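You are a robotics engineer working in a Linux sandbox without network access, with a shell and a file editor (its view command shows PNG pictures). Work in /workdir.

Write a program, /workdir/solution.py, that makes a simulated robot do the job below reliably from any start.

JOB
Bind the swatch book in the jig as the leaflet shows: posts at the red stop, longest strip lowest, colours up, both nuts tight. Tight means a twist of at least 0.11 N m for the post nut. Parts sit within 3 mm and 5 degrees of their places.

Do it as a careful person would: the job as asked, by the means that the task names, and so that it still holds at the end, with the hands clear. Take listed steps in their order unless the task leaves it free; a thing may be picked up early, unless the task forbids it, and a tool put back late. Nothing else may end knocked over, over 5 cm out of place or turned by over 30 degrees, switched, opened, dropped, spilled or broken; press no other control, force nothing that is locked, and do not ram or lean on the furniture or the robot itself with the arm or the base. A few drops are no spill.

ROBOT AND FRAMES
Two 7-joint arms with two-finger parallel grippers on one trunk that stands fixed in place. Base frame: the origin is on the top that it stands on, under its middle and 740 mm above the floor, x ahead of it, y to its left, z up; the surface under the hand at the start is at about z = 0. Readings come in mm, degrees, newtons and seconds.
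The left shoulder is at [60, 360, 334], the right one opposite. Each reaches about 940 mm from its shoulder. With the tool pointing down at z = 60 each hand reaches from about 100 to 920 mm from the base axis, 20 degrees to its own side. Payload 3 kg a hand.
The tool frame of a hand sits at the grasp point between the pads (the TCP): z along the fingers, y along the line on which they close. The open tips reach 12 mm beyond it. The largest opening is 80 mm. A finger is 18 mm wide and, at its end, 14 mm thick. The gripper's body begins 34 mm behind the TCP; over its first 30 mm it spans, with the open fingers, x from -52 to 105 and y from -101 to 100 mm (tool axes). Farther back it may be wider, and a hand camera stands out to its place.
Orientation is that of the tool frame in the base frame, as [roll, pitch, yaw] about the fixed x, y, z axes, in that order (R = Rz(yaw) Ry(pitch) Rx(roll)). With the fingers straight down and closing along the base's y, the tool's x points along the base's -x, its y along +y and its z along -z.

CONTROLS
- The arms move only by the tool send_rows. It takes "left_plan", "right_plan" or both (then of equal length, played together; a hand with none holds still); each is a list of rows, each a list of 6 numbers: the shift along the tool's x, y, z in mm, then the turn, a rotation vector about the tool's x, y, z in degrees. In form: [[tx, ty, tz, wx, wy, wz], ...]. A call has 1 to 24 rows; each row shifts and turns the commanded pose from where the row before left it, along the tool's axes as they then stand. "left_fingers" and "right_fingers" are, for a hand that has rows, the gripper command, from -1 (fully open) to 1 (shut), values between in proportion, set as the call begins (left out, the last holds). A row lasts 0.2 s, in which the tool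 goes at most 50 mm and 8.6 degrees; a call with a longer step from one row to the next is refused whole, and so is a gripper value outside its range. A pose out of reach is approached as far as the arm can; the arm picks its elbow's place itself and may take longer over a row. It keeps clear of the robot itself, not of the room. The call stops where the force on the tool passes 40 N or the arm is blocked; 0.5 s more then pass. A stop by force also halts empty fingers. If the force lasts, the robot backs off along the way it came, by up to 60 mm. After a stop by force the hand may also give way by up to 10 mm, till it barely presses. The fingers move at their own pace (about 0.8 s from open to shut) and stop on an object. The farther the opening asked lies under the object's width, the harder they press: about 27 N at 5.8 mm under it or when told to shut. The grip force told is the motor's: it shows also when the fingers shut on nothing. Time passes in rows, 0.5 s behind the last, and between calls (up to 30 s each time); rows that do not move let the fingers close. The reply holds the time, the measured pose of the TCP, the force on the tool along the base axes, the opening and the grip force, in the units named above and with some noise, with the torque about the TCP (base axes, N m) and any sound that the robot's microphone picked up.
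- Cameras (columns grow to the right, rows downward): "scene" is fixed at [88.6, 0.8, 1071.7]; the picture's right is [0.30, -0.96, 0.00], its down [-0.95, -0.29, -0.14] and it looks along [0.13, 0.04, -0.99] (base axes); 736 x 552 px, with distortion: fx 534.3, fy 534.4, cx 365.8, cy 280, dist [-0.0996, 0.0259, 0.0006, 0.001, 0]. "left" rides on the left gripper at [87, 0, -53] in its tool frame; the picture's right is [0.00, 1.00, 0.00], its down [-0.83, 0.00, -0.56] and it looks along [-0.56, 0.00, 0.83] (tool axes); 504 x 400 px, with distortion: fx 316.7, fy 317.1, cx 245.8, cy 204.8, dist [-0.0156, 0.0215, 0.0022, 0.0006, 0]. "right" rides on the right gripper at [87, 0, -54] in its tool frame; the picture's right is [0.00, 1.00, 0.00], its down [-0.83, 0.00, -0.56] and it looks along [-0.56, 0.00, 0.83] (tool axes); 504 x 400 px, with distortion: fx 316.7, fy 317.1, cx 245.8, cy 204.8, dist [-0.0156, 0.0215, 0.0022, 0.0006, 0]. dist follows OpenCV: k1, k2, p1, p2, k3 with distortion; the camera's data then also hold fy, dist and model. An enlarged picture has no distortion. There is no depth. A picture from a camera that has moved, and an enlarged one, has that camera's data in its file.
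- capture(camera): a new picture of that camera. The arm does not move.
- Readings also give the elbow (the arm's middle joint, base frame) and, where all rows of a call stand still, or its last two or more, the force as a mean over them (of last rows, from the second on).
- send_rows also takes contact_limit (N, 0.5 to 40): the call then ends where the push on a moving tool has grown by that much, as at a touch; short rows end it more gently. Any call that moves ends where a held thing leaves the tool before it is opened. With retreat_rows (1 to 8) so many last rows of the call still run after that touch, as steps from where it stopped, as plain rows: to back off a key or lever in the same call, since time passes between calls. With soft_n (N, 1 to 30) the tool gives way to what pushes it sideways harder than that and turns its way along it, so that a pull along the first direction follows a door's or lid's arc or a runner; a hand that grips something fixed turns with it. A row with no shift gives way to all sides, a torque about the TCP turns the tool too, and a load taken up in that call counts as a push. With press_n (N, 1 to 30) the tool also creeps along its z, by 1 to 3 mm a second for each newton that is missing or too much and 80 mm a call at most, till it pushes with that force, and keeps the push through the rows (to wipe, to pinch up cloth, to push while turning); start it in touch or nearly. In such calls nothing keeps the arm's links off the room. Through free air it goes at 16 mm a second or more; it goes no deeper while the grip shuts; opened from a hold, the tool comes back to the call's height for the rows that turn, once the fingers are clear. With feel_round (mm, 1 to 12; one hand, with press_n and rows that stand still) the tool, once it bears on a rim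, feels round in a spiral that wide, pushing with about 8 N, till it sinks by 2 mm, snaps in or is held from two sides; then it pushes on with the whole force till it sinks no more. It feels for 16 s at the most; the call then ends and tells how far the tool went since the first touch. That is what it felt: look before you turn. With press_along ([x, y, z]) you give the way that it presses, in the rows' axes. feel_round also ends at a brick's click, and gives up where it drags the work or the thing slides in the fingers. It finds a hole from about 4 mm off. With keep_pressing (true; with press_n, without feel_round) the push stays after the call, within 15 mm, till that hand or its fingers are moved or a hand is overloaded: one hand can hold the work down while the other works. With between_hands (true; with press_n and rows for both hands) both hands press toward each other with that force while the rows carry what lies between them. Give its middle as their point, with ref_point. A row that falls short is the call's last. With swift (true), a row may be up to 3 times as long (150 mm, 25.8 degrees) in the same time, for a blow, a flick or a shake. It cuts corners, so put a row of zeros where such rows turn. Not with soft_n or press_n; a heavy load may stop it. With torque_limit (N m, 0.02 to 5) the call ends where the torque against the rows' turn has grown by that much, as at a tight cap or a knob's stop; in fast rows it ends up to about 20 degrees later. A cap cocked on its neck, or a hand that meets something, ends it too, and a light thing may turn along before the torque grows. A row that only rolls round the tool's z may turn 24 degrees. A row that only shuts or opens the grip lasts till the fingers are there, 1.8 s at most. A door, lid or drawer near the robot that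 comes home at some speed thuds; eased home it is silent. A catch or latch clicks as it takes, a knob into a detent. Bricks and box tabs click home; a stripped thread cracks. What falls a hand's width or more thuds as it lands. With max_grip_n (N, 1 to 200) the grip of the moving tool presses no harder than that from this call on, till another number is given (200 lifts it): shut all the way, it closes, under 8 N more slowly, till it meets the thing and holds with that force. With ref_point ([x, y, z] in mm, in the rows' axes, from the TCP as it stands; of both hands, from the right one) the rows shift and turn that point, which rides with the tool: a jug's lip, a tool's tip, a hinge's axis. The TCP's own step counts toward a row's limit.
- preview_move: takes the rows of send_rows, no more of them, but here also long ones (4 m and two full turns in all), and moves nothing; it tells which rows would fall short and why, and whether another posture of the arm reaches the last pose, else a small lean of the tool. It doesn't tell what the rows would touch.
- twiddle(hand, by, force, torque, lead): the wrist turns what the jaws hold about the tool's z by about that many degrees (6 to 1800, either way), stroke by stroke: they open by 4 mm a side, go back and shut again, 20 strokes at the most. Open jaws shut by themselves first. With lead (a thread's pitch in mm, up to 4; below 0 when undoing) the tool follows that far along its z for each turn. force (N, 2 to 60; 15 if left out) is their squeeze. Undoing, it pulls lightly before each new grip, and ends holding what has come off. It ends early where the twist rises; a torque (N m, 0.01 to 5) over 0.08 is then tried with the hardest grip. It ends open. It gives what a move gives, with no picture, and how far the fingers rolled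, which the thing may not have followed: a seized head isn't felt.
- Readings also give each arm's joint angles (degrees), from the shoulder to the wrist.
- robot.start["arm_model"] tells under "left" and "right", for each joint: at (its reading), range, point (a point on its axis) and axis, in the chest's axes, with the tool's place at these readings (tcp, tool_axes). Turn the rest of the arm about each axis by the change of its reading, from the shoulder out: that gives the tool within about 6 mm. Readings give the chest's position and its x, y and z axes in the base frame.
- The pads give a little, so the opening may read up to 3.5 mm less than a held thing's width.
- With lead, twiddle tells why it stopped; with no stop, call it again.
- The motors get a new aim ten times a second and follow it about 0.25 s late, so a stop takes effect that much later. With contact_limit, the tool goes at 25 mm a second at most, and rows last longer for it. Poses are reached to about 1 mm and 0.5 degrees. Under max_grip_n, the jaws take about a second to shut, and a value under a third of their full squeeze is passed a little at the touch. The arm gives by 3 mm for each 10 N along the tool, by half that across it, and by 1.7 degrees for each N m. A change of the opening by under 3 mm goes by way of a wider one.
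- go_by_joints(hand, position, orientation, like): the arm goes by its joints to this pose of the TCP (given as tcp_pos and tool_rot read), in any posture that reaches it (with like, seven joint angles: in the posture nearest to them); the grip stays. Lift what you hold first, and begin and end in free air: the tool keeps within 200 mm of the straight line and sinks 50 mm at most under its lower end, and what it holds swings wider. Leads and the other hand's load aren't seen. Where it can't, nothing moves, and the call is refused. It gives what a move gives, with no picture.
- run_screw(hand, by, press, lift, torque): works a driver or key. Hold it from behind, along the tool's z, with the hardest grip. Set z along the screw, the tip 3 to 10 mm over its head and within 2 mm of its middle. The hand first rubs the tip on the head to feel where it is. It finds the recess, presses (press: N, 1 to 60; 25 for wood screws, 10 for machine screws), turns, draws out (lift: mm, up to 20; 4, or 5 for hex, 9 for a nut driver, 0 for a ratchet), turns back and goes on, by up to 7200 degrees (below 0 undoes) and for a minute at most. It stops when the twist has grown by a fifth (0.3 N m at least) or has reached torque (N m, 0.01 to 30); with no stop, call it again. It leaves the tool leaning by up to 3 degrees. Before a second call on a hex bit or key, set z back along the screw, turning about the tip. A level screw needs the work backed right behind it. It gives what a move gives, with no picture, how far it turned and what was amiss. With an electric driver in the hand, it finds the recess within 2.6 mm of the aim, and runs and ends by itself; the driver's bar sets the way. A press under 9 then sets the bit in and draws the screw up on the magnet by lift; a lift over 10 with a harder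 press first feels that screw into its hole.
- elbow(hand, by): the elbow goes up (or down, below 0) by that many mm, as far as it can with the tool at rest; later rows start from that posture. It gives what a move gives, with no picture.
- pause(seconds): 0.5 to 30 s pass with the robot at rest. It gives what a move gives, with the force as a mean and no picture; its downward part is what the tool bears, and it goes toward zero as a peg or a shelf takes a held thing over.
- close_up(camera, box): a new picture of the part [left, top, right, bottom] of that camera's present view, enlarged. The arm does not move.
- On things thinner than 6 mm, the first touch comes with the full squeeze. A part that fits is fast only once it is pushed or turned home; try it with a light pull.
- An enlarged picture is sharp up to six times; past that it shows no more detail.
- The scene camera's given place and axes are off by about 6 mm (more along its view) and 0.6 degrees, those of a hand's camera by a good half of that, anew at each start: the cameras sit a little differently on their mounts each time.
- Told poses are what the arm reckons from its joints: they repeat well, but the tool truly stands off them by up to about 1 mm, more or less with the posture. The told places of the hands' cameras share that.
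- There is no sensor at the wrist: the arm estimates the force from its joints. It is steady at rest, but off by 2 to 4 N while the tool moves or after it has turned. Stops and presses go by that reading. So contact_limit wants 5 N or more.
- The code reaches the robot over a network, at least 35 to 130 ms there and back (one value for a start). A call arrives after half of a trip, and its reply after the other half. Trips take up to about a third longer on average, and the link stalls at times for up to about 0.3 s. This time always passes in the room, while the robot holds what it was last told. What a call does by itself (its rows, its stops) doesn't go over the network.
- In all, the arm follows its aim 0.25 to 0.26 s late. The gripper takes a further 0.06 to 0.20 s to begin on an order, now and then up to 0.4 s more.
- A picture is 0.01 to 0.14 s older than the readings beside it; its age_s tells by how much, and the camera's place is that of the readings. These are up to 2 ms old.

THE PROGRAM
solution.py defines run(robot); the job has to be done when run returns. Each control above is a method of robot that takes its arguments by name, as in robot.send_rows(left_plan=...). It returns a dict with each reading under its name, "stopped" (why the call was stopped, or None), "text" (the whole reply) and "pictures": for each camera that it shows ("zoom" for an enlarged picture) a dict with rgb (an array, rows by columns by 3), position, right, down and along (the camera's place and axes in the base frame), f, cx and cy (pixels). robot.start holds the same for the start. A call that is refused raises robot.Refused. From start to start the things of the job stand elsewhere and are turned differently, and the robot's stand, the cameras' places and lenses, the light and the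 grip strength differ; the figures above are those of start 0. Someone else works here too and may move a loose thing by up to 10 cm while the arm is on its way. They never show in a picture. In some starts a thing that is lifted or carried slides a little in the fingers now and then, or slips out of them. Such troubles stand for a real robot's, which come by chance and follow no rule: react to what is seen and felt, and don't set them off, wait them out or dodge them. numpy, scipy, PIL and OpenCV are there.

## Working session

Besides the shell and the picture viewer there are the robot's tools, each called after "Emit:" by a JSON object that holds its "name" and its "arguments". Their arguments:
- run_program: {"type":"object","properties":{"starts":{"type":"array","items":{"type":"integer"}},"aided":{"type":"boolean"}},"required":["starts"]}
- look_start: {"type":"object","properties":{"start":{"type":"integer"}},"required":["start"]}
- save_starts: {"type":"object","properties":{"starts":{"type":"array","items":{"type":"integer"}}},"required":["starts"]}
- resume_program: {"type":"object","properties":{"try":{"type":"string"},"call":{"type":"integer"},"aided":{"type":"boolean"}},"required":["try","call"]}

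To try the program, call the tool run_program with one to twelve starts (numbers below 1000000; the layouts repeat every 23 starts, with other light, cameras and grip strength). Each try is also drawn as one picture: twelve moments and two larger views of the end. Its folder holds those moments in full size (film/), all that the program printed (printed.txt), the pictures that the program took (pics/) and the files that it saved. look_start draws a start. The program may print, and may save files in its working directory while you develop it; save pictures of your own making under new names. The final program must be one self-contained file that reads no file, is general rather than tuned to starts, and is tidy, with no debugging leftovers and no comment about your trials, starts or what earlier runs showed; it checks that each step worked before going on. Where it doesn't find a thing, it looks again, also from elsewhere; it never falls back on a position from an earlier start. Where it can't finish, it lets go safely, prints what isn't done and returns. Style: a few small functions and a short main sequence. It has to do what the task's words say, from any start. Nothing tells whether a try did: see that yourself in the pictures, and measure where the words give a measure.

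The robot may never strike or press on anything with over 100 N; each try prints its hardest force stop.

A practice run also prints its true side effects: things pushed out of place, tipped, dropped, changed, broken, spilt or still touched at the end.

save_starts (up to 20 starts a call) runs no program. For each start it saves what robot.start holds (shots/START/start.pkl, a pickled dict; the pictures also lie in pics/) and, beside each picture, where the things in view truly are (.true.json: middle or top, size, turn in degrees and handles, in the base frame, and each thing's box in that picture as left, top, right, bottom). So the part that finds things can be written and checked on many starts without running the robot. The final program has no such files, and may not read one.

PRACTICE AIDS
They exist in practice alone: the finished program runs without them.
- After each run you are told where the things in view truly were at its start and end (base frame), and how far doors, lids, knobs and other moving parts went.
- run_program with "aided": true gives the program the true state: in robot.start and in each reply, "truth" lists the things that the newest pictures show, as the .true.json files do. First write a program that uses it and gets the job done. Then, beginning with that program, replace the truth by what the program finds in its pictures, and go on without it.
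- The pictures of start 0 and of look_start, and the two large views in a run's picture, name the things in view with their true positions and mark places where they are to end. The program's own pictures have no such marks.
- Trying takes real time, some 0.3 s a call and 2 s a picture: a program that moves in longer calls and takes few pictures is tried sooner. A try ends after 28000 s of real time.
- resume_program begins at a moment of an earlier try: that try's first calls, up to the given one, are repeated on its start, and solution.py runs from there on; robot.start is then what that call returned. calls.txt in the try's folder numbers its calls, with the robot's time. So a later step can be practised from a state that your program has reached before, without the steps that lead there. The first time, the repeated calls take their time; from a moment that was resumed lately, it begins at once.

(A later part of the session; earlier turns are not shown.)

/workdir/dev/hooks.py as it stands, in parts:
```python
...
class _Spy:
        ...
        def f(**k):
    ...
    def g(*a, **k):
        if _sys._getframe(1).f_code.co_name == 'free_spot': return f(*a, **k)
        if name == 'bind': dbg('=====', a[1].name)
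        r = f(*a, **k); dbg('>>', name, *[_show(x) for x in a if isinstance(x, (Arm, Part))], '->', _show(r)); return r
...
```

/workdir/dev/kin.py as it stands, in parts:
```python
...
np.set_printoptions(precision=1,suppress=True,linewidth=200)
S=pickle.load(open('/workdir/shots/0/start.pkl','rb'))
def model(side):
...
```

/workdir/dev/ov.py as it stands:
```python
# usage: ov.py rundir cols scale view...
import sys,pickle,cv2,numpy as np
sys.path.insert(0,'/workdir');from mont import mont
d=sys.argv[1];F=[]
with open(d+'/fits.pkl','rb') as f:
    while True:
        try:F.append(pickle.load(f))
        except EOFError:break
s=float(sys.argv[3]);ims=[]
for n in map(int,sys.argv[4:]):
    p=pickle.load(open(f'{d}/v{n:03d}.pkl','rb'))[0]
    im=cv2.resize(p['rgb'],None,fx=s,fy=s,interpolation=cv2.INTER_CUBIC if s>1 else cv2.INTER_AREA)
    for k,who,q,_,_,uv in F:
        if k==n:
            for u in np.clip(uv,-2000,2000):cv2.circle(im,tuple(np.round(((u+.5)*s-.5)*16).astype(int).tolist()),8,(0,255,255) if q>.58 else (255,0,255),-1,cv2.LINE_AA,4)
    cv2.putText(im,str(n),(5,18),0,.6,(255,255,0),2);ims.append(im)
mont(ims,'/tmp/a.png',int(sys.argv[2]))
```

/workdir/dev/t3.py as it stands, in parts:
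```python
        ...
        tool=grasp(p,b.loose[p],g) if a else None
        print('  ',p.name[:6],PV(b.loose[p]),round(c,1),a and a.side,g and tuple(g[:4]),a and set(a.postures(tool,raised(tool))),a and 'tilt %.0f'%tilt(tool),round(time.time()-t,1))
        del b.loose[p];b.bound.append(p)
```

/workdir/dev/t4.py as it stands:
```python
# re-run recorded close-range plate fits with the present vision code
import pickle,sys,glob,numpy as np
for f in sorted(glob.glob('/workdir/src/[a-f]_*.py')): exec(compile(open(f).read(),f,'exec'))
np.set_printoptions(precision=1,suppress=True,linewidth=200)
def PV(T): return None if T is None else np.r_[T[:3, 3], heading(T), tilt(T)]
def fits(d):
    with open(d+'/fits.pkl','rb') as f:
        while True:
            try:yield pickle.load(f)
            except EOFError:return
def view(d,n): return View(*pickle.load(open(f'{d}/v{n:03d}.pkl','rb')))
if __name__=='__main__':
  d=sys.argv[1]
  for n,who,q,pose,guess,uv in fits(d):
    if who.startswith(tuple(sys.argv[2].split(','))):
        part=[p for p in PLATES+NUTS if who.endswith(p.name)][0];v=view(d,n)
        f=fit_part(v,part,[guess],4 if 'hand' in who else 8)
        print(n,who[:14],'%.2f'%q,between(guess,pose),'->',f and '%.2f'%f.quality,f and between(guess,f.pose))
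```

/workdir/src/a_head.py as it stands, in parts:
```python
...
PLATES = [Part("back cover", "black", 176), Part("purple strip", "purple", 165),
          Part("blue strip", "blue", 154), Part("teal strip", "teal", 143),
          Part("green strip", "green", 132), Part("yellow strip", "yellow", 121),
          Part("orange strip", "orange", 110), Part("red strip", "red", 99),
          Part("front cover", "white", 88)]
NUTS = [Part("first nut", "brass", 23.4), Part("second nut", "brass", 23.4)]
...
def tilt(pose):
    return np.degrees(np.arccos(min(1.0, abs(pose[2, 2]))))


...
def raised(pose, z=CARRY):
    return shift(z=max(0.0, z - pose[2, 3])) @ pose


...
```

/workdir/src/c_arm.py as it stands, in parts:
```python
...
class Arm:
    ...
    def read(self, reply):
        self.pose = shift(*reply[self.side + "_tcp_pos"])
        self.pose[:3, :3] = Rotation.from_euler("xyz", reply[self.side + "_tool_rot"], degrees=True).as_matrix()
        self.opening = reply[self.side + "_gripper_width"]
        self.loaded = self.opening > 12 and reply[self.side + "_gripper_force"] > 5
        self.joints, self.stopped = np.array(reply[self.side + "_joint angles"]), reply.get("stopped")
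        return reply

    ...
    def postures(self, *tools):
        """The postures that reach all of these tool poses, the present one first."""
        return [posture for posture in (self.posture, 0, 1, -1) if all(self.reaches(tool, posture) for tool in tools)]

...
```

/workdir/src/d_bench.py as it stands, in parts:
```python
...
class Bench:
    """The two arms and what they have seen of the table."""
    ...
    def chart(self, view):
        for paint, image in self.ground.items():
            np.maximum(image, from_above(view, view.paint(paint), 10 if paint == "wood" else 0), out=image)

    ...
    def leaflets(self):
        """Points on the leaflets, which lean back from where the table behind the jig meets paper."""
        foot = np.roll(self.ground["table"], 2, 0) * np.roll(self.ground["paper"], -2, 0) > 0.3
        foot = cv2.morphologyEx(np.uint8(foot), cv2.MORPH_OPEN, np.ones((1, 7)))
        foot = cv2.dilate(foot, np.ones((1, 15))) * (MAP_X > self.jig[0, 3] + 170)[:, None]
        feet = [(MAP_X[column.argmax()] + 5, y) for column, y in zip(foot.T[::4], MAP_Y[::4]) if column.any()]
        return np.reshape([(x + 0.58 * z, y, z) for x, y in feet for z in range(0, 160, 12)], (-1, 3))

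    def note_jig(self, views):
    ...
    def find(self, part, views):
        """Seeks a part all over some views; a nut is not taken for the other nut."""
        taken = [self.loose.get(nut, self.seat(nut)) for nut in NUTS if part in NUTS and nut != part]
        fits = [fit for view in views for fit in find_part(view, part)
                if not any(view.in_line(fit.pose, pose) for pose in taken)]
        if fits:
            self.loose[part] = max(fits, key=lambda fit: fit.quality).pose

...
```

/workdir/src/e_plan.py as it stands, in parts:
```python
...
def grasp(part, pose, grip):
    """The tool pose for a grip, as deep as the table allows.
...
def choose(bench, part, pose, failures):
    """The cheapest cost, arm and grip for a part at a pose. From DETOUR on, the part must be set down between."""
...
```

```bash
cd /workdir && cat > dev/lg.sh <<'E'
#!/bin/bash
# lg.sh rundir from to [width] [exclude-regex]: log lines by call number, compacted
awk -v a=$2 -v b=$3 '{n=substr($1,2)+0; if(n>=a&&n<=b)print}' /workdir/runs/$1/log.txt | grep -vE "${5:-ease<}" | sed -E "s/^\[([0-9]+) [0-9]+s\]/\1/; s/the commanded pose now lies[^\"']*//; s/the force on the tool changed by as much as was asked/LIMIT/; s/, / /g; s/ +/ /g; s/\[ /[/g; s/<bind//; s/'s line as far along as the tool got//; s/(right|left) hand out of reach approached as far as the arm can/SHORT/; s/(<[a-z_]+)(<[a-z_]+)+/\1/; s/'contact_limit': /cl/; s/go_by_joints it found no way there; nothing moved/gj noway/" | cut -c1-${4:-220}
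E
dev/lg.sh 015_start0 33 50 260; dev/lg.sh 015_start0 95 112 230;  dev/lg.sh 015_start0 136 150 230
```

```text
33 fingers<let_go r [269.3 45.5 41.4] [-179.7 0.2 180.0] F [-0.4 0.4 0.5] w 65.9 q [24 26 32 141 -42 21 93] 
34 let_go r [269.3 44.8 88.1] [-179.8 0.3 180.0] F [-0.5 1.6 -1.8] w 65.9 q [17 18 41 144 -31 25 85] 
35 FIT sight back cover view 35 [269.95 -0.74 20.22 90.26 0.21] q 0.67 moved [-0.49 0.38 1.11 -0.2 0.07 0.18]
35 >> is_seated right0 back cover -> True
35 >> bind back cover -> None
35 ===== purple strip
35 >> choose purple strip -> (10.8 left0 (36 180 0 7 50.0 2.0))
36 glide<travel r [259.2 -622.7 278.4] [179.7 0.1 126.3] F [2.6 1.3 -1.0] w 65.9 q [-46 -37 -7 161 -5 55 5] 
37 glide<travel r [239.7 -672.5 299.4] [-179.9 0.0 120.0] F [0.0 1.6 -1.6] w 65.9 q [-50 -32 -10 154 -6 57 5] 
38 glide<travel l [254.5 28.8 173.6] [178.9 -2.6 -151.2] F [1.0 0.0 -1.0] w 79.9 q [21 -14 40 157 20 36 73] 
39 glide<travel l [260.0 -282.8 112.0] [178.4 -3.8 -166.0] F [0.1 2.1 -0.8] w 79.9 q [44 44 33 95 -24 50 100] ['SHORT: row 9 (row 9: the arm would meet the other arm; short by 29.0 mm and 1.0 degrees)'] 
40 glide<travel l [260.4 -282.6 112.2] [178.5 -3.7 -166.0] F [-0.1 1.5 -0.7] w 79.9 q [44 44 33 96 -24 50 100] 
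41 REFUSED gj noway
42 glide<travel l [262.2 -334.4 101.0] [178.3 -4.3 -168.1] F [0.9 -0.2 0.8] w 79.9 q [30 76 70 76 -67 75 112] ['SHORT: row 4 (row 4: the arm would meet the other arm; short by 27.0 mm and 1.0 degrees)'] 
43 glide<travel l [262.0 -334.5 101.0] [178.4 -4.3 -168.2] F [1.4 -0.2 0.5] w 79.9 q [30 76 70 76 -67 75 112] 
44 REFUSED gj noway
45 REFUSED gj noway
46 glide<travel l [262.0 -334.5 101.0] [178.4 -4.3 -168.2] F [1.5 -0.4 0.5] w 79.9 q [30 76 70 76 -67 75 112] ['SHORT: row 2 (row 2: the arm would meet the other arm; short by 27.0 mm and 1.0 degrees)'] 
46 >> choose purple strip -> (14.9 left0 (36 180 0 7 50.0 2.0))
47 glide<travel l [262.0 -334.5 101.0] [178.4 -4.3 -168.2] F [1.5 -0.1 0.5] w 79.9 q [30 76 70 76 -67 75 112] 
48 REFUSED gj noway
49 REFUSED gj noway
50 glide<travel l [262.0 -334.5 101.0] [178.4 -4.3 -168.2] F [1.4 -0.1 0.7] w 79.9 q [30 76 70 76 -67 75 112] ['SHORT: row 2 (row 2: the arm would meet the other arm; short by 27.0 mm and 1.0 degrees)'] 
95 REFUSED gj noway
96 glide<travel l [279.3 -371.3 93.3] [178.7 -7.1 -170.8] F [0.9 -0.3 -0.7] w 79.9 q [38 84 74 59 -69 80 102] ['SHORT: row 2 (row 2: the arm would meet the other arm; short by 11.0 mm and 1.0 degrees)'] 
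96 >> choose purple strip -> (22.0 right0 (92 0 0 7 50.0 5.0))
97 glide<travel l [279.3 -371.3 93.3] [178.7 -7.1 -170.8] F [1.0 -0.1 -0.8] w 79.9 q [38 84 74 59 -69 80 102] 
98 REFUSED gj noway
99 REFUSED gj noway
100 glide<travel l [390.3 382.6 240.0] [179.3 -2.1 -134.7] F [0.2 -0.6 -0.9] w 79.9 q [-123 60 117 158 -52 73 82] 
101 glide<travel l [241.8 671.3 298.9] [-179.8 -0.2 -120.0] F [1.7 -0.6 -1.3] w 79.9 q [-163 77 119 148 -59 93 49] 
102 glide<change_posture r [286.7 -629.3 134.8] [-179.9 -0.3 116.9] F [-1.1 1.6 -1.2] w 79.9 q [-49 -9 -1 165 0 24 14] 
103 swing<change_posture r [271.0 -692.0 121.8] [174.8 18.4 117.9] F [0.9 -0.3 -0.6] w 79.9 q [-87 3 42 160 74 -2 -58] 
104 swing<change_posture r [222.1 -550.9 125.9] [-179.7 0.0 118.9] F [0.3 0.4 -1.4] w 79.9 q [-125 16 86 155 145 -29 -126] 
105 glide<travel r [319.6 -375.8 90.3] [-178.6 7.3 8.3] F [0.7 -0.2 -2.2] w 79.9 q [-38 19 40 146 156 -29 16] 
106 FIT sight purple strip view 106 [308.84 -376.7 13.96 -171.62 7.4 ] q 0.91 moved [0.09 -0.23 -0.11 0.17 0.04 -0.05]
106 >> choose purple strip -> (15.9 right1 (84 0 0 7 50.0 4.0))
107 pick<fetch r [314.4 -376.7 46.6] [-178.5 7.3 8.4] F [1.0 1.0 -1.4] w 55.9 q [-28 25 32 146 147 -23 26] 
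108 FIT sight purple strip view 108 [308.95 -377.13 13.68 -171.57 7.47] q 0.91 moved [-0.08 0.45 -0.26 -0.08 -0.05 0.06]
136 glide<travel r [247.5 376.5 90.5] [-178.2 -7.8 -10.3] F [-0.4 -0.8 -1.1] w 79.9 q [41 76 65 67 -75 75 -65] 
137 FIT sight blue strip view 137 [241.56 382.38 14.49 170.59 8.44] q 0.98 moved [0.84 -4.19 0.45 0.27 0.58 0.55]
137 >> choose blue strip -> (7.4 right0 (84 0 0 7 50.0 4.0))
138 pick<fetch r [247.7 377.3 90.3] [-178.1 -7.8 -10.4] F [-0.1 -1.6 -0.9] w 55.9 q [42 76 65 67 -75 75 -65] ['SHORT: row 1 (row 1: the arm would meet the other arm; short by 6.0 mm and 1.0 degrees)'] 
138 >> pick right0 blue strip -> None
138 >> choose blue strip -> (14.4 right0 (84 0 0 7 50.0 4.0))
139 glide<travel r [247.7 377.3 90.3] [-178.1 -7.8 -10.4] F [-0.4 -1.5 -0.7] w 55.9 q [42 76 65 67 -75 75 -65] 
140 REFUSED gj noway
141 REFUSED gj noway
142 glide<travel r [247.7 377.3 90.3] [-178.1 -7.8 -10.4] F [-0.4 -1.6 -0.6] w 79.9 q [42 76 65 67 -75 75 -65] ['SHORT: row 2 (row 2: the arm would meet the other arm; short by 4.0 mm and 1.0 degrees)'] 
143 FIT sight blue strip view 143 [241.95 382.34 14.38 170.59 8.47] q 0.88 moved [-0.34 -0.02 -0.35 -0.2 -0.01 -0.03]
143 >> choose blue strip -> (14.4 right0 (84 0 0 7 50.0 4.0))
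144 pick<fetch r [247.7 377.3 90.3] [-178.1 -7.8 -10.4] F [-0.5 -1.6 -0.8] w 55.9 q [42 76 65 67 -75 75 -65] ['SHORT: row 1 (row 1: the arm would meet the other arm; short by 5.0 mm and 1.0 degrees)'] 
144 >> pick right0 blue strip -> None
144 >> choose blue strip -> (19.8 right0 (52 0 -20 7 50.0 10.0))
145 glide<travel r [247.7 377.3 90.4] [-178.1 -7.8 -10.4] F [-0.7 -1.4 -0.6] w 55.9 q [42 76 65 67 -75 75 -65] 
146 REFUSED gj noway
147 REFUSED gj noway
148 glide<travel r [218.7 385.6 90.5] [-178.1 11.5 -9.0] F [0.6 -0.1 -0.4] w 79.9 q [38 82 72 65 -64 72 -73] 
149 FIT sight blue strip view 149 [241.56 382.16 14.44 170.52 8.63] q 0.96 moved [0.39 0.26 -0.23 0.34 0.23 -0.02]
149 >> choose blue strip -> (19.5 right0 (52 0 -20 7 50.0 10.0))
150 pick<fetch r [223.3 384.3 42.2] [-178.4 12.0 -9.1] F [-0.1 0.5 0.4] w 55.9 q [40 86 69 62 -65 69 -75] 
```

```bash
cd /workdir && dev/lg.sh 015_start2 175 181 250; dev/lg.sh 015_start2 200 204 250; echo; dev/lg.sh 015_start3 160 168 250;  dev/lg.sh 015_start3 219 229 200; echo; dev/lg.sh 015_start8 42 56 200; dev/lg.sh 015_start8 97 103 200
```

```text
177 pick<fetch r [261.5 76.2 24.5] [-179.9 0.2 0.0] F [-1.1 -1.2 0.2] w 55.9 q [43 28 18 138 -28 17 -95] {cl8} ["stopped in row 6 (right hand): LIMIT; "] STOP
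178 fingers<pick r [261.7 75.9 24.9] [-179.6 0.1 0.0] F [-1.6 -1.0 -0.1] w 51.8 q [43 28 18 138 -28 17 -95] ['stops so far: 1 the hardest at 40 N' 'stopped in row 1 (right hand): the force on the tool passed its limit at 40 N (the readings are from a
179 pick<fetch r [262.0 75.4 54.3] [-179.7 0.1 0.0] F [0.1 -0.6 -0.9] w 51.8 q [39 23 22 139 -24 20 -98] ['stops so far: 1 the hardest at 40 N'] 
179 >> pick right0 yellow strip -> None
179 >> choose yellow strip -> (8.8 right0 (36 0 0 7 50.0 2.0))
180 glide<travel r [244.8 76.3 90.6] [180.0 0.3 0.5] F [0.4 -0.7 -0.5] w 79.9 q [36 17 28 142 -18 24 -100] ['stops so far: 1 the hardest at 40 N'] 
181 FIT sight yellow strip view 181 [269.8 75.93 15.14 -179.86 0.12] q 1.00 moved [-0.03 -0.38 -0.27 0.12 -0.01 -0.07]
181 >> choose yellow strip -> (8.9 right0 (36 0 0 7 50.0 2.0))
200 thread r [271.4 352.4 44.4] [-179.7 -0.4 -89.7] F [0.7 -2.5 2.3] w 48.8 q [35 84 70 69 -77 75 10] {cl12} ['stops so far: 1 the hardest at 40 N'] 
200 >> thread right0 yellow strip -> True
201 fingers<let_go r [271.3 352.2 43.7] [-179.8 -0.4 -89.7] F [1.3 -2.1 0.5] w 57.7 q [35 84 70 69 -77 75 10] ['stops so far: 1 the hardest at 40 N'] 
202 let_go r [271.2 352.4 69.8] [-179.7 -0.4 -89.7] F [1.8 -1.2 -0.3] w 57.7 q [34 82 71 70 -76 76 10] ['SHORT: row 3 (row 3: the arm would meet the other arm; short by 9.0 mm and 0.0 degrees)' 'stops so far: 1 the hardest at 40 N'] 
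203 FIT sight yellow strip view 203 [270.11 327.69 35.77 90.67 0.4 ] q 0.83 moved [0.32 1.01 1.7 0.09 -0.39 0.63]
203 >> is_seated right0 yellow strip -> True
203 >> bind yellow strip -> None
203 ===== orange strip
203 >> choose orange strip -> (6.5 right0 (52 0 0 7 50.0 0.0))
204 glide<travel r [271.2 352.4 69.8] [-179.8 -0.4 -89.7] F [2.1 -0.9 -0.5] w 57.7 q [34 82 71 70 -76 76 10] ['SHORT: row 1 (row 1: the arm would meet the other arm; short by 20.0 mm and 0.0 degrees)' 'stops so far: 1 the hardest at 40 N'] 

161 pick<fetch l [235.3 623.9 19.7] [-179.8 -0.2 -180.0] F [0.2 0.2 1.6] w 55.7 q [-24 33 -44 146 -112 -24 50] {cl8} 
162 fingers<pick l [235.3 623.7 19.5] [-179.8 -0.2 -180.0] F [0.1 0.0 1.6] w 49.0 q [-25 33 -44 146 -112 -24 50] 
163 pick<fetch l [235.4 623.6 49.8] [-179.4 -0.3 -179.9] F [0.1 -0.4 -0.2] w 0.0 q [-16 32 -52 145 -119 -29 59] ['stopped in row 4 (left hand): the held thing left the tool; the commanded pose is now the measured one'] STOP
163 >> pick left-1 teal strip -> None
163 >> choose teal strip -> (10.9 left-1 (52 180 0 7 50.0 0.0))
164 glide<travel l [251.0 624.2 90.5] [-179.8 -0.2 179.9] F [1.0 -0.2 -0.8] w 80.0 q [-6 29 -60 142 -130 -33 73] 
165 FIT sight teal strip view 165 [266.68 623.03 15.24 179.74 0.52] q 0.98 moved [3.81 1.24 0.21 0.15 -0.13 -0.27]
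165 >> choose teal strip -> (10.1 left-1 (52 180 0 7 50.0 0.0))
166 pick<fetch l [247.8 623.5 47.6] [-179.9 -0.8 179.9] F [0.2 -1.0 0.3] w 56.0 q [-15 32 -50 143 -122 -28 64] 
167 FIT sight teal strip view 167 [267.27 623.18 14.97 179.73 0.48] q 0.97 moved [-0.59 -0.15 -0.27 -0.01 0.04 -0.01]
219 let_go l [268.7 435.6 89.9] [179.6 3.2 90.3] F [-2.0 0.9 -0.2] w 57.6 q [32 12 -68 161 -137 -22 14] 
220 FIT sight green strip view 220 [268.95 422.4 32.21 90.16 0.28] q 0.79 moved [0.75 0.07 1.19 0.16 -0.23 0.05]
220 >> is_seated left-1 green strip -> True
220 >> bind green strip -> None
220 ===== yellow strip
220 >> choose yellow strip -> (1037.5 right0 (92 0 0 7 50.0 5.0))
221 glide<change_posture l [220.7 552.7 125.7] [179.6 0.0 128.5] F [-0.9 2.4 1.0] w 57.6 q [28 20 -90 156 -138 -30 28] 
222 swing<change_posture l [333.9 628.1 105.3] [164.0 -5.3 129.4] F [-0.8 1.9 0.2] w 57.6 q [-12 6 -45 160 -69 -4 -38] 
223 swing<change_posture l [286.5 629.5 134.6] [-179.8 0.1 126.9] F [-0.3 2.1 -0.2] w 57.6 q [-49 -9 -1 165 0 24 -103] 
224 glide<travel l [239.6 670.5 299.7] [179.8 0.3 -119.6] F [-3.5 5.9 1.2] w 57.6 q [-73 -33 13 155 8 57 -6] 
225 glide<travel r [287.1 -100.6 159.4] [-179.2 -0.3 -79.6] F [-1.3 -1.2 -1.9] w 79.7 q [53 -15 -5 166 -4 29 -48] 
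226 glide<travel r [300.3 173.6 89.0] [-179.5 -0.1 0.0] F [-3.1 -0.5 -1.8] w 79.7 q [60 28 5 120 -4 32 -111] 
227 FIT sight yellow strip view 227 [269.74 174.41 15.48 -179.76 0.23] q 1.00 moved [-1.62 -0.83 1.19 0.8 0.07 0.18]
227 >> choose yellow strip -> (1034.3 right0 (92 0 0 7 50.0 5.0))
228 glide<travel r [378.6 -426.8 232.7] [-180.0 0.2 -163.6] F [-0.6 -0.1 -5.4] w 79.7 q [7 -34 -22 165 -16 48 -16] 
229 glide<travel r [242.2 -673.0 299.4] [179.9 0.0 120.3] F [0.2 -2.4 -7.4] w 79.7 q [-29 -36 -30 154 -20 60 16] 
229 cpu 35.774001021000004

42 FIT sight back cover view 42 [270.75 400.96 20.48 90.02 0.32] q 0.82 moved [0.33 -0.12 1.39 0.06 -0.32 -0.19]
42 >> is_seated left1 back cover -> True
42 >> bind back cover -> None
42 ===== purple strip
42 >> choose purple strip -> (13.5 right0 (92 0 0 7 50.0 5.0))
43 glide<change_posture l [222.9 551.5 125.6] [-179.8 -0.2 -118.9] F [-0.1 3.1 -1.1] w 65.9 q [-127 23 91 156 134 -33 -114] 
44 swing<change_posture l [278.7 671.6 98.7] [-174.6 15.0 -118.2] F [-1.3 5.7 -1.9] w 65.9 q [-88 7 45 161 66 -5 -49] 
45 swing<change_posture l [285.6 629.5 134.4] [179.9 0.0 -116.9] F [-0.6 4.2 0.4] w 65.9 q [-51 -9 1 165 0 24 13] 
46 glide<travel l [240.3 671.7 299.9] [180.0 0.1 -120.1] F [-1.4 4.4 -1.5] w 65.9 q [-54 -32 -6 154 -4 57 3] 
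47 glide<travel r [366.2 -244.1 178.5] [-179.9 3.5 -100.4] F [1.3 -2.3 -1.2] w 79.9 q [51 -27 -38 169 -24 34 -44] 
48 glide<travel r [312.2 19.1 89.0] [-179.7 6.6 3.0] F [0.4 -2.8 -2.1] w 79.9 q [101 19 -42 141 36 33 -155] 
49 FIT sight purple strip view 49 [308.2 17.74 11.9 1.71 6.68] q 0.07 moved [-5.13 0.02 -0.11 -0.2 -1.55 178.75]
50 glide<travel r [385.4 -389.6 210.6] [179.9 2.8 -136.6] F [-0.5 1.2 -0.6] w 79.9 q [29 -36 -42 167 -30 44 -28] 
51 glide<travel r [238.9 -672.2 299.9] [-179.9 0.0 119.8] F [-0.3 0.4 1.2] w 79.9 q [-18 -41 -40 153 -28 63 23] 
52 glide<travel l [360.0 640.5 440.6] [-179.9 -27.1 180.0] F [-4.4 8.4 -2.9] w 79.9 q [-37 -13 2 115 -15 100 -35] 
54 glide<travel l [359.0 330.0 440.6] [180.0 -27.0 -179.9] F [-2.9 7.7 -2.0] w 79.9 q [-25 -31 23 128 8 108 -7] 
56 glide<travel l [241.0 672.5 299.5] [180.0 0.0 -120.4] F [-1.4 3.3 -0.2] w 79.9 q [-57 -31 -3 154 -2 57 1] 
97 FIT sight purple strip view 97 [269.32 406.43 23.28 90.36 0.14] q 0.87 moved [0.79 0.42 1.2 0.01 -0.14 0.04]
97 >> is_seated left-1 purple strip -> True
97 >> bind purple strip -> None
97 ===== blue strip
97 >> choose blue strip -> (17.7 left-1 (52 180 0 3 50.0 4.0))
98 glide<change_posture l [219.9 553.7 126.6] [-179.9 -0.1 129.0] F [1.3 -2.1 0.1] w 57.8 q [28 22 -91 156 -136 -32 27] 
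99 swing<change_posture l [330.6 628.7 101.9] [164.4 -5.5 129.8] F [1.0 -4.0 0.2] w 57.8 q [-12 6 -45 160 -70 -4 -36] 
100 swing<change_posture l [285.7 628.9 134.2] [179.9 0.0 127.2] F [0.8 -0.7 -0.7] w 57.8 q [-49 -9 -1 165 0 24 -102] 
101 glide<travel l [247.1 768.1 90.7] [-177.0 -1.1 179.5] F [2.1 -7.6 1.9] w 79.9 q [-56 13 -9 145 5 26 -70] 
102 FIT sight blue strip view 102 [273.57 765.97 15.27 179.74 0.39] q 1.00 moved [-2.17 0.81 -0.32 -2.69 0.64 -0.23]
102 >> choose blue strip -> (1037.5 left0 (52 180 0 7 50.0 0.0))
103 glide<travel l [239.9 671.0 299.4] [179.9 0.1 -119.7] F [4.9 -10.1 2.1] w 79.9 q [-60 -32 0 155 0 57 1] 
103 cpu 26.567811710999997
```

```bash
cd /workdir && cat > dev/t5.py <<'E'
# offline survey from a run's recorded views
import sys;sys.path.insert(0,'/workdir/dev')
exec(open('/workdir/dev/t4.py').read().split("if __name__")[0])
import re,os,time
class Rb: pass
def load(d,nv=4):
    d='/workdir/runs/'+d;r=Rb();r.start=pickle.load(open('/workdir/shots/0/start.pkl','rb'))
    b=Bench(r);views=[view(d,int(f[-7:-4])) for f in sorted(glob.glob(d+'/v*.pkl'))[:nv]]
    for v in views:b.chart(v)
    b.note_jig(views)
    for p in PLATES+NUTS:b.find(p,views)
    return b,views
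if __name__=='__main__':
  for d in sys.argv[1:]:
    b,views=load(d);lf=b.leaflets();lf=lf[lf[:,2]==0]
    print('==',d,PV(b.jig),'leaf',lf[::8,:2].astype(int).tolist())
    for p in PLATES+NUTS:
        if p not in b.loose:print('  missing',p.name);continue
        t=time.time();c,a,g=choose(b,p,b.loose[p],[])
        tool=grasp(p,b.loose[p],g) if a else None
        print('  ',p.name[:6],PV(b.loose[p]).round().astype(int),round(c,1),a and a.side[0],g and tuple(g[:4]),a and set(a.postures(tool,raised(tool))),a and 'tilt %.0f'%tilt(tool))
        del b.loose[p];b.bound.append(p)
E
python dev/t5.py 015_start3 015_start8; python dev/ov.py runs/015_start3 3 1 227 9 5; cp /tmp/a.png /tmp/b.png;  python dev/ov.py runs/015_start2 3 1 171 181 183; python -c "
import cv2,numpy as np;a=cv2.imread('/tmp/a.png');b=cv2.imread('/tmp/b.png');cv2.imwrite('/tmp/a.png',np.vstack([b,a]))"
```

```text
== 015_start3 [267.7 399.6   0.   90.    0. ] leaf [[515, -520], [512, -440], [512, -360], [512, -280], [512, -200], [605, -110], [605, 50], [505, 130], [500, 210], [495, 290], [492, 370], [490, 450], [487, 530]]
   back c [425 593  11 -92   2] 9.1 l (np.float64(42.0), 90, 0, -10) {0} tilt 2
   purple [ 336  -12   10 -160   14] 65.6 r (76, 180, 0, 7) {0} tilt 3
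   blue s [ 226  805   13 -171   23] 63.1 l (52, 180, 0, 7) {0} tilt 3
   teal s [267 625  12 180   1] 8.2 l (36, 180, 0, 7) {0, -1} tilt 1
   green  [266 712  12 179   1] 25.4 l (36, 180, 0, 7) {0} tilt 1
   yellow [ 268  174   14 -180    1] 1037.2 r (92, 0, 0, 7) {0} tilt 1
   orange [ 264  108   14 -180    1] 11.9 r (92, 0, 0, 7) {0} tilt 1
   red st [268 550  14 180   2] 18.5 l (52, 180, 0, 3) {1, -1} tilt 2
   front  [ 380  287    8 -167    1] 12.8 l (52, 180, 0, 7) {0, 1} tilt 1
   first  [373 146   0   0   0] 5.9 l (11.7, 30, 0, -6) {0, 1} tilt 0
   second [441 203   0   0   0] 11.7 l (11.7, 0, 0, -6) {0} tilt 0
== 015_start8 [269.  400.8   0.   90.2   0. ] leaf [[515, -620], [510, -540], [512, -460], [510, -380], [512, -300], [510, -220], [602, -140], [602, 40], [600, 120], [507, 200], [507, 280], [507, 360], [507, 440], [507, 520], [507, 600]]
   back c [ 408  554   12 -139    1] 3.3 l (np.float64(42.0), 90, 0, -10) {0, -1} tilt 1
   purple [ 303   17   13 -177    7] 13.2 r (92, 0, 0, 7) {0} tilt 7
   blue s [ 271  767   16 -180    3] 17.6 l (52, 180, 0, 3) {0} tilt 3
   teal s [ 268  625   13 -180    1] 8.2 l (36, 180, 0, 7) {0, -1} tilt 1
   green  [ 268  701   12 -180    1] 26.3 l (36, 180, 0, 7) {0} tilt 1
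   yellow [ 268  175   14 -180    2] 17.8 l (52, 180, 0, 7) {1} tilt 2
   orange [269 100  14 180   2] 14.9 l (52, 180, 0, 7) {0, 1} tilt 2
   red st [ 152  493    9 -179    2] 1034.4 l (52, 180, 0, 7) {-1} tilt 2
   front  [ 269  250   14 -180    5] 44.0 l (52, 180, 0, 7) {1} tilt 5
   first  [368 296   0   0   0] 6.2 l (11.7, 30, 0, -6) {0, 1} tilt 0
   second [434 151   0   0   0] 11.6 l (11.7, 0, 0, -6) {0} tilt 0Traceback (most recent call last):
  File "/workdir/dev/ov.py", line 11, in <module>
    p=pickle.load(open(f'{d}/v{n:03d}.pkl','rb'))[0]
                  ~~~~^^^^^^^^^^^^^^^^^^^^^^^^^^
FileNotFoundError: [Errno 2] No such file or directory: 'runs/015_start3/v009.pkl'
Traceback (most recent call last):
  File "/workdir/dev/ov.py", line 11, in <module>
    p=pickle.load(open(f'{d}/v{n:03d}.pkl','rb'))[0]
                  ~~~~^^^^^^^^^^^^^^^^^^^^^^^^^^
FileNotFoundError: [Errno 2] No such file or directory: 'runs/015_start2/v171.pkl'
```

View /tmp/a.png

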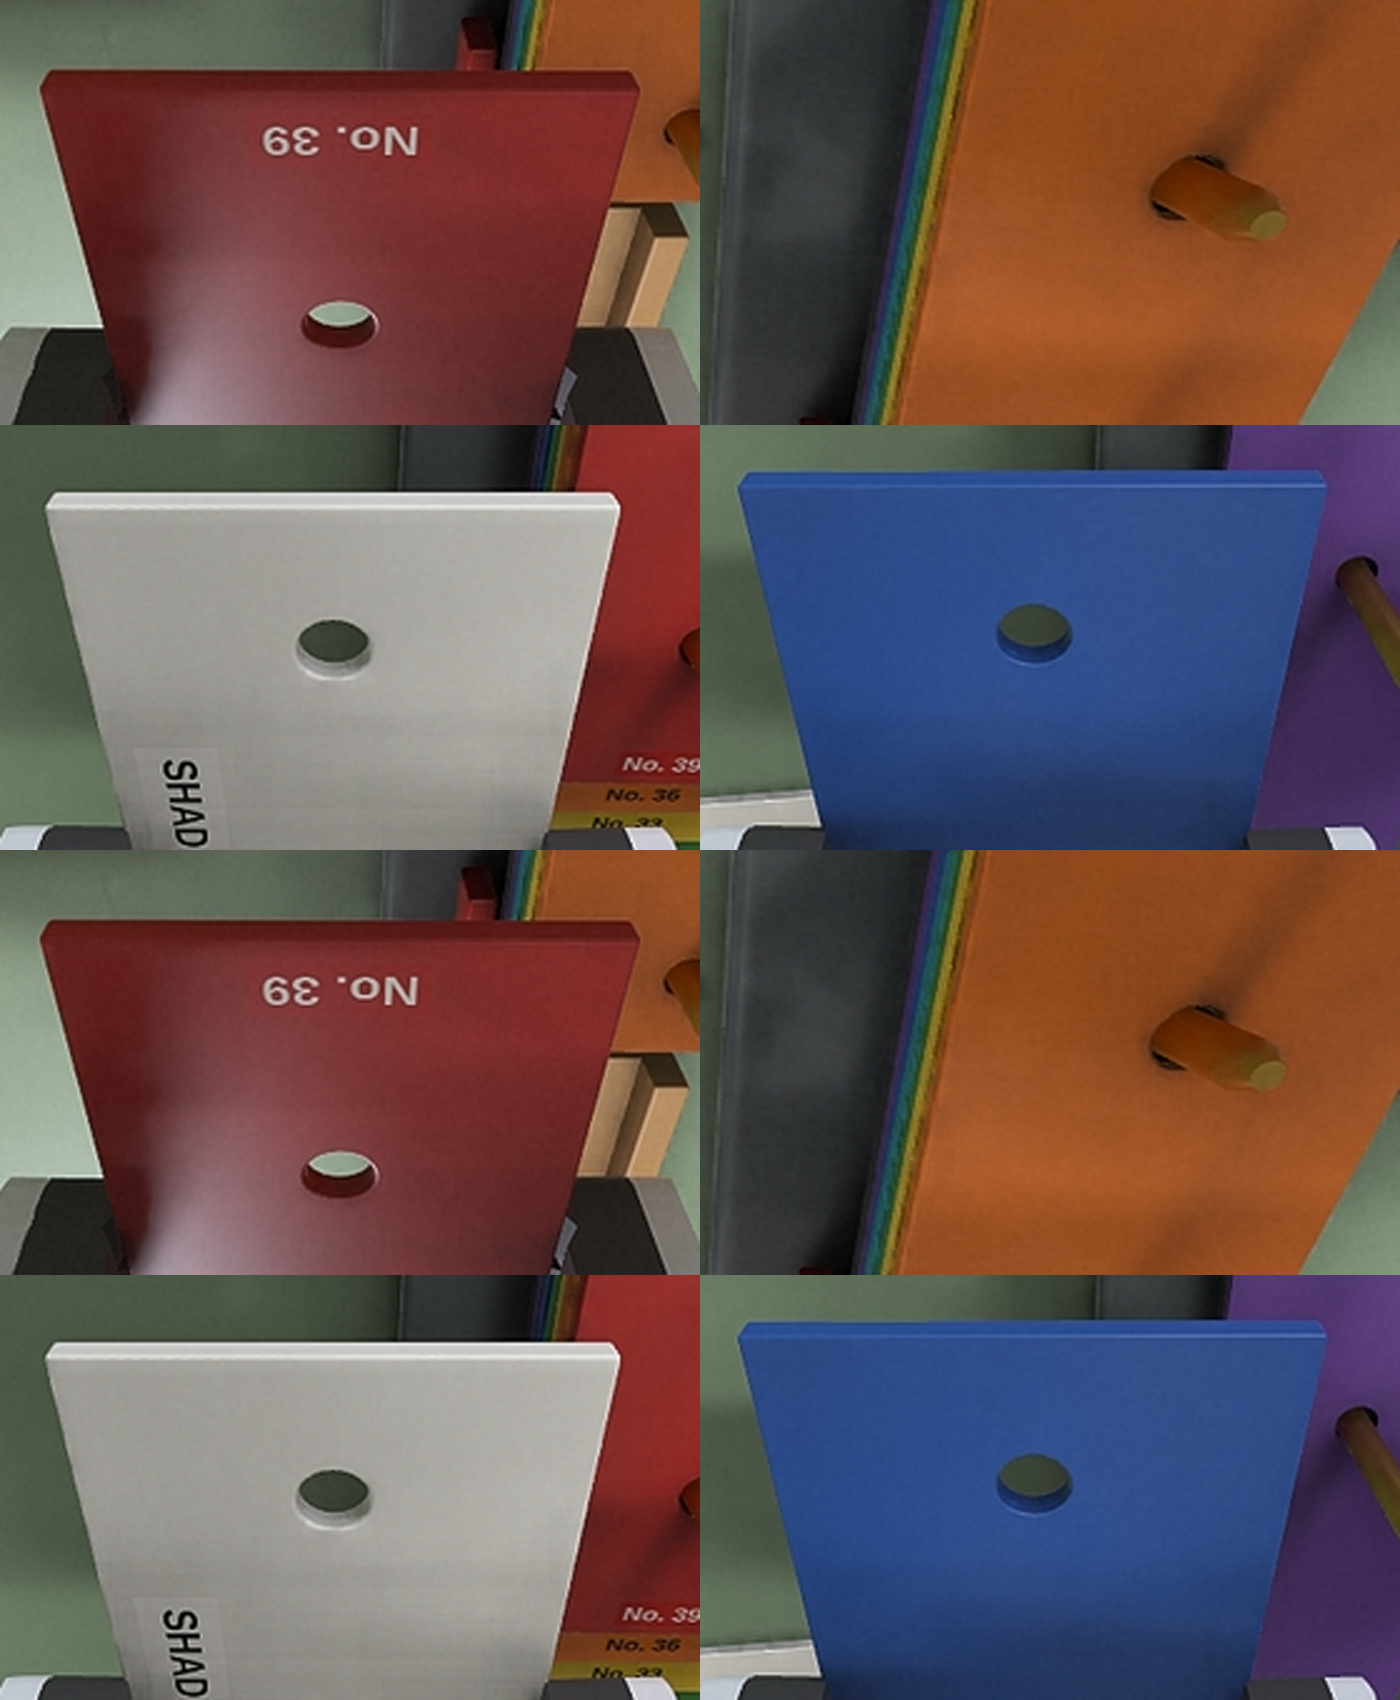

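```bash
cd /workdir && python - <<'E'
p='dev/ov.py';s=open(p).read()
s=s.replace("for n in map(int,sys.argv[4:]):\n","import glob\nV=[int(f[-7:-4]) for f in glob.glob(d+'/v*.pkl')]\nfor n in map(int,sys.argv[4:]):\n    n=min(V,key=lambda v:abs(v-n))\n")
open(p,'w').write(s)
E
rm /tmp/a.png; python dev/ov.py runs/015_start2 3 1 171 181 183; grep -E "^\[17[78] " runs/015_start2/log.txt | cut -c100-600; python - <<'E'
import json,glob
for f in glob.glob('/workdir/shots/0/**/*.true.json',recursive=True)[:1]:
    j=json.load(open(f));print([k for k in j]);print({t['name'] for t in j['things']})
E
```

```text
 28, 18, 138, -28, 17, -95] {'contact_limit': 8} ["stopped in row 6 (right hand): the force on the tool changed by as much as was asked; the commanded pose now lies on the row's line, as far along as the tool got"] STOP
43, 28, 18, 138, -28, 17, -95]  ['stops so far: 1, the hardest at 40 N', 'stopped in row 1 (right hand): the force on the tool passed its limit at 40 N (the readings are from after the stop); the commanded pose is now the measured one'] STOP
['time_s', 'things']
{'leaflet', 'back cover', 'orange ink can', 'keeper bar', 'post nut', 'front cover', 'thumb nut', 'colour strip', 'green ink can'}
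```

View /tmp/a.png

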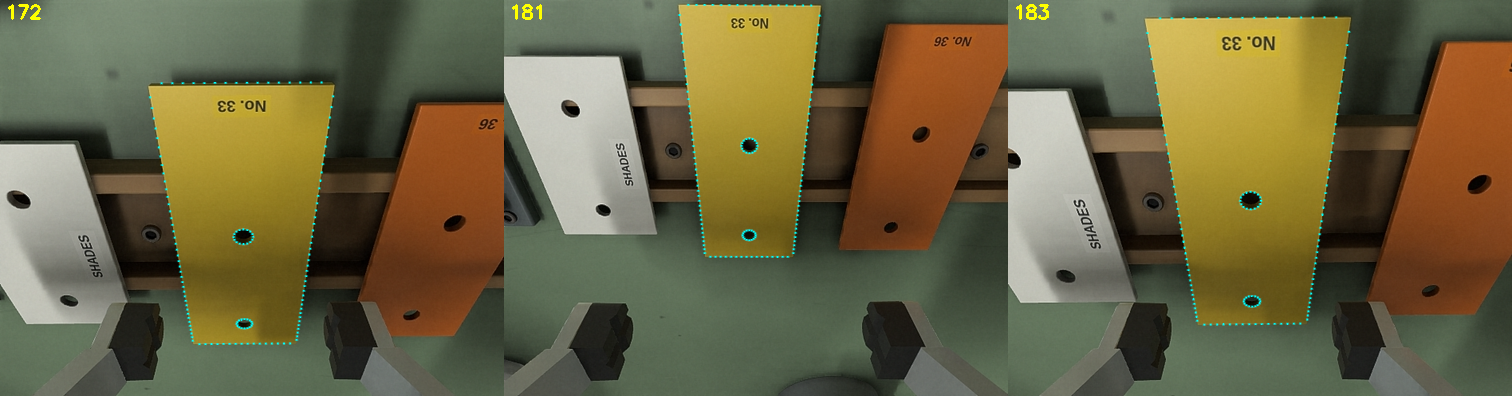

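```bash
cd /workdir && sed -i "s/s\/'contact_limit': \/cl\//s\/'contact_limit': \/cl\/; s\/'stops so far[^']*'\/\/; s\/ F \\\\[[^]]*\\\\]\/\//" dev/lg.sh; dev/lg.sh 015_start6 14 46 200 'ease<|swing<'; echo;  dev/lg.sh 015_start6 391 396 200; grep -E "FIT.*front" runs/015_start6/log.txt | awk '{n=substr($1,2)+0; if(n>395&&n<450)print}' | cut -c1-150; dev/lg.sh 015_start6 176 181 220
```

```text
14 FIT sight back cover view 14 [419.49 259.23 12.05 93.98 19.39] q 0.81 moved [1.08 -0.68 -0.98 2.13 1.51 -0.91]
14 >> choose back cover -> (13.1 left0 (42.0 -90 0 -10 58 -5))
15 glide<travel r [354.5 -507.1 258.5] [179.4 -3.4 133.7] w 79.9 q [-3 -35 -26 160 -15 56 32] 
16 glide<travel r [242.7 -672.1 301.5] [179.7 0.0 120.3] w 79.9 q [-20 -39 -38 153 -26 62 21] 
17 glide<travel l [424.3 307.0 87.3] [179.6 -19.5 -176.1] w 79.9 q [-4 9 11 149 2 42 9] 
18 FIT sight back cover view 18 [419.52 258.77 11.47 94.05 19.38] q 0.66 moved [-0.46 -0.19 -0.55 -0.01 0.24 0.06]
18 >> choose back cover -> (11.7 left0 (42.0 -90 0 -10 58 -5))
19 pick<fetch l [433.5 305.9 59.1] [179.9 -19.4 -175.5] w 70.0 q [-4 15 11 146 1 38 10] 
20 FIT sight back cover view 20 [419.55 258.69 11.44 93.99 19.24] q 0.73 moved [-0.08 -0.03 -0.02 -0.13 0.12 -0.06]
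25 pick<fetch l [424.4 304.6 32.5] [180.0 -19.4 -176.0] w 70.0 q [-4 19 10 147 0 33 10] {cl8} 
26 fingers<pick l [424.5 304.6 32.7] [-180.0 -19.5 -176.0] w 56.9 q [-4 19 10 147 0 34 10] 
27 pick<fetch l [424.6 305.1 61.8] [-180.0 -19.5 -176.0] w 56.9 q [-4 13 11 148 2 38 9] 
28 FIT in_hand back cover view 28 [419.68 258.43 41.44 93.99 19.76] q 0.75 moved [-0.77 0.31 0.85 0.51 0.13 0. ]
28 >> pick left0 back cover -> [0.9 -46.22 21.91 -89.99 0.36]
29 glide<change_posture l [286.1 90.8 135.8] [-179.9 0.1 142.9] w 56.9 q [21 -11 32 165 14 25 3] 
35 glide<travel l [306.2 291.6 84.5] [179.8 0.2 -179.8] w 56.9 q [-34 17 61 155 136 -22 -112] 
36 FIT in_hand back cover view 36 [305.78 245.49 62.23 90.3 0.03] q 0.79 moved [0.03 -0.24 -0.19 -0.08 -0.06 0.11]
36 FIT note_book view 36 [270.27 299.87 -0.13 90.03 0.01] q 0.62 moved [-1.29 0.97 -0.13 0.01 0. -0.2 ]
36 >> look_at_book left1 back cover -> [0.66 -46.18 22.1 -90.1 0.26]
41 lay_in_jig l [271.8 345.7 45.6] [179.7 0.1 179.7] w 56.9 q [-3 10 29 170 106 -5 -81] {cl8} 
42 lay_in_jig l [271.0 346.3 41.9] [179.8 0.5 179.9] w 56.9 q [10 11 15 167 116 -4 -92] {'press_n': 6} 
43 lay_in_jig l [271.0 345.1 41.9] [179.9 0.0 -179.9] w 56.9 q [5 11 21 168 112 -4 -87] {'press_n': 6} ["SHORT: row 8 (row 8: the arm would meet the robot's body; short by 1.0 mm and 0.0 degrees)"] 
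43 >> lay_in_jig left1 back cover -> True
44 fingers<let_go l [270.9 345.2 42.0] [179.8 0.0 -179.8] w 65.9 q [5 11 21 168 112 -4 -87] 
45 let_go l [270.5 343.2 87.9] [179.7 0.1 180.0] w 65.9 q [-60 13 78 163 136 -19 -119] 
46 FIT sight back cover view 46 [270.67 299.28 19.78 90.4 0.4 ] q 0.58 moved [-0.59 -0.4 0.92 -0.4 0.03 0.37]
46 >> is_seated left1 back cover -> False

391 pick<fetch r [157.6 174.0 41.4] [-180.0 0.3 -2.1] w 48.8 q [34 40 42 124 -50 34 -65] 
392 FIT in_hand front cover view 392 [148.95 174.45 31.78 177.94 0.24] q 0.89 moved [0.38 -0.01 -0.24 -0.01 0.08 -0.09]
392 >> pick right0 front cover -> [-8.61 -0.13 9.66 -0.04 0.12]
393 glide<travel r [308.8 361.3 90.7] [179.7 0.1 -81.3] w 0.0 q [43 68 48 64 -48 66 -9] ['stopped in row 15 (right hand): the held thing left the tool; the commanded pose is now the measured one'] STO
393 >> look_at_book right0 front cover -> None
394 bind r [309.2 361.2 90.8] [179.7 0.1 -81.3] w 79.9 q [43 68 48 64 -48 66 -9] 
395 FIT sight front cover view 395 [149.63 174.74 3.32 178.03 0.3 ] q 0.00 moved [0. 0. 0. -0. -0. -0.]
396 glide<travel r [378.9 -423.7 244.9] [-179.9 -0.2 161.8] w 79.9 q [-134 59 121 160 -51 70 46] 
[410 601s]   FIT find_part front cover view 399 [293.99 335.18  13.73  96.93   5.83] q 0.90 moved [0.29 0.99 1.73 5.58 1.7  1.01]
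[410 601s]   FIT find_part front cover view 401 [293.3  358.44  12.61 -83.62   8.01] q 0.65 moved [   3.6     1.34    0.61   -1.37   12.47 -179.12]
[410 601s]   FIT find_part front cover view 408 [293.84 377.93  12.65  98.96  18.09] q 0.92 moved [ 0.28 -1.38  0.65 16.76 -6.82  1.87]
[413 610s]   FIT sight front cover view 413 [292.33 375.45  21.68 -77.53  30.77] q 0.31 moved [  -1.44    3.7     6.11    6.22   18.8  -177.72]
[428 644s]   FIT find_part front cover view 421 [294.93 335.9   14.39  96.88   5.04] q 0.92 moved [-1.58  0.24  2.39  4.8   1.54  0.94]
[428 644s]   FIT find_part front cover view 423 [292.96 357.98  12.5  -83.67   7.65] q 0.65 moved [   2.92   -0.77    0.5    -1.18   11.92 -179.22]
[428 644s]   FIT find_part front cover view 426 [294.44 378.25  12.28  98.66  17.97] q 0.94 moved [ 0.81  0.48  0.28 16.81 -6.35  1.65]
[428 644s]   FIT find_part front cover view 428 [ 591.32 -321.38   11.41   81.85    6.69] q 0.56 moved [ 1.12  1.18 -0.59  0.08 -6.7  -8.17]
[431 652s]   FIT sight front cover view 431 [290.13 375.09  17.19  97.41  14.76] q 0.31 moved [-2.33  5.25  1.33 -2.51  2.62 -0.98]
[445 684s]   FIT find_part front cover view 435 [294.87 335.35  13.73  96.81   5.14] q 0.92 moved [0.36 0.09 1.73 4.82 1.79 0.89]
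[445 684s]   FIT find_part front cover view 437 [293.2  358.18  13.2  -83.62   7.16] q 0.61 moved [   3.09   -1.02    1.2    -0.79   11.19 -179.24]
[445 684s]   FIT find_part front cover view 443 [293.84 377.    12.65  98.67  17.86] q 0.94 moved [ 2.11  0.95  0.65 16.74 -6.23  1.68]
[448 693s]   FIT sight front cover view 448 [291.95 379.51  17.91 100.29  29.28] q 0.32 moved [ 3.07  2.38  2.44 11.72 -0.82 -0.  ]
176 pick<fetch l [214.4 677.6 49.2] [-179.0 0.4 179.8] w 49.1 q [-52 11 -8 162 18 8 -78] 
177 FIT in_hand blue strip view 177 [255.95 676.78 44.1 -0.5 0.11] q 0.98 moved [-0.08 0.12 -0.11 0.02 1.8 179.8 ]
177 >> pick left0 blue strip -> [-41.51 -0.59 5.41 0.3 1.14]
177 >> free_spot left0 blue strip -> [400. 660. 3. -90. 0.]
178 glide<travel l [280.8 685.8 90.2] [-178.7 0.3 147.3] w 0.0 q [-44 6 -11 156 4 19 -92] ['stopped in row 8 (left hand): the held thing left the tool; the commanded pose is now the measured one'] STOP
179 let_go<set_down l [281.1 686.3 90.2] [-178.7 0.3 147.5] w 0.0 q [-44 6 -11 156 4 19 -92] 
179 >> set_down left0 blue strip -> None
179 >> choose blue strip -> (14.1 left0 (36 0 0 7 50.0 2.0))
180 glide<travel l [400.1 618.3 89.6] [-179.9 -0.2 89.6] w 79.9 q [-39 10 2 151 -2 19 -126] 
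181 FIT sight blue strip view 181 [398.76 659.32 4.08 92.53 4.54] q 0.12 moved [0.68 -1.24 1.08 -0.04 7.03 -177.34]
```

```bash
cd /workdir && grep -E "STOP|>> (pick|set_down|look_at|screw|free_spot)" runs/015_start4/log.txt | grep -v "as much as" | awk '{n=substr($1,2)+0; if((n>55&&n<80)||(n>314))print}' | sed -E "s/'stops so far[^']*'//; s/ +/ /g; s/, / /g" | cut -c1-250 | head -14; ls runs/015_start4/v3[3-9]*.pkl runs/015_start4/v4[0-3]*.pkl | xargs -n1 basename | tr '\n' ' '; grep -E "FIT sight first" runs/015_start4/log.txt | head -8 | cut -c1-120
```

```text
[58 119s] >> pick left0 purple strip -> [30.64 0.14 1.8 -0.63 20.09]
[58 119s] >> free_spot left0 purple strip -> [ 440. -100. 3. 180. 0.]
[62 127s] >> set_down left0 purple strip -> None
[78 157s] fingers<pick r [407.5 -104.6 12.1] [179.9 0.0 2.1] F [-1.6 1.3 -0.5] w 48.8 q [70 29 -25 144 49 15 -182] [ 'stopped in row 1 (right hand): the force on the tool passed its limit at 40 N (the readings are from after the stop); the commanded 
[329 514s] >> pick right0 first nut -> [ 0.47 -0.3 17.84 90. 0.01]
[359 536s] >> look_at_book right0 first nut -> None
[359 536s] >> free_spot right0 first nut -> [180. 220. 0. -0. 0.]
[377 550s] >> set_down right0 first nut -> None
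[319 503s]   FIT sight first nut view 319 [383.32 125.22   0.02   0.     0.01] q 0.73 moved [-0.59 -1.93  0.09 -0.01 -0.
[321 505s]   FIT sight first nut view 321 [383.62 125.05   0.13   0.     0.02] q 0.80 moved [ 0.3  -0.17  0.11 -0.   -0.
[440 611s]   FIT sight first nut view 440 [177.21 221.91   0.04  -0.     0.  ] q 0.08 moved [-2.79  1.91  0.04 -0.   -0.
[459 654s]   FIT sight first nut view 459 [225.68 286.52   0.21   0.     0.01] q 0.43 moved [-3.78  1.77  0.28  0.   -0.
[495 734s]   FIT sight first nut view 495 [226.7  285.86   0.02  -0.     0.01] q 0.40 moved [-3.02  0.61  0.08  0.   -0.
[516 788s]   FIT sight first nut view 516 [226.93 286.59   0.21   0.     0.01] q 0.37 moved [-2.85  1.69  0.27  0.01 -0.
[551 863s]   FIT sight first nut view 551 [224.65 286.24   0.3   -0.     0.02] q 0.53 moved [-5.4   1.12  0.36 -0.01 -0.
[570 912s]   FIT sight first nut view 570 [226.01 285.45  -0.17  -0.     0.02] q 0.43 moved [-3.4   0.86 -0.11 -0.    0.ls: cannot access 'runs/015_start4/v3[3-9]*.pkl': No such file or directory
ls: cannot access 'runs/015_start4/v4[0-3]*.pkl': No such file or directory
basename: missing operand
Try 'basename --help' for more information.
```

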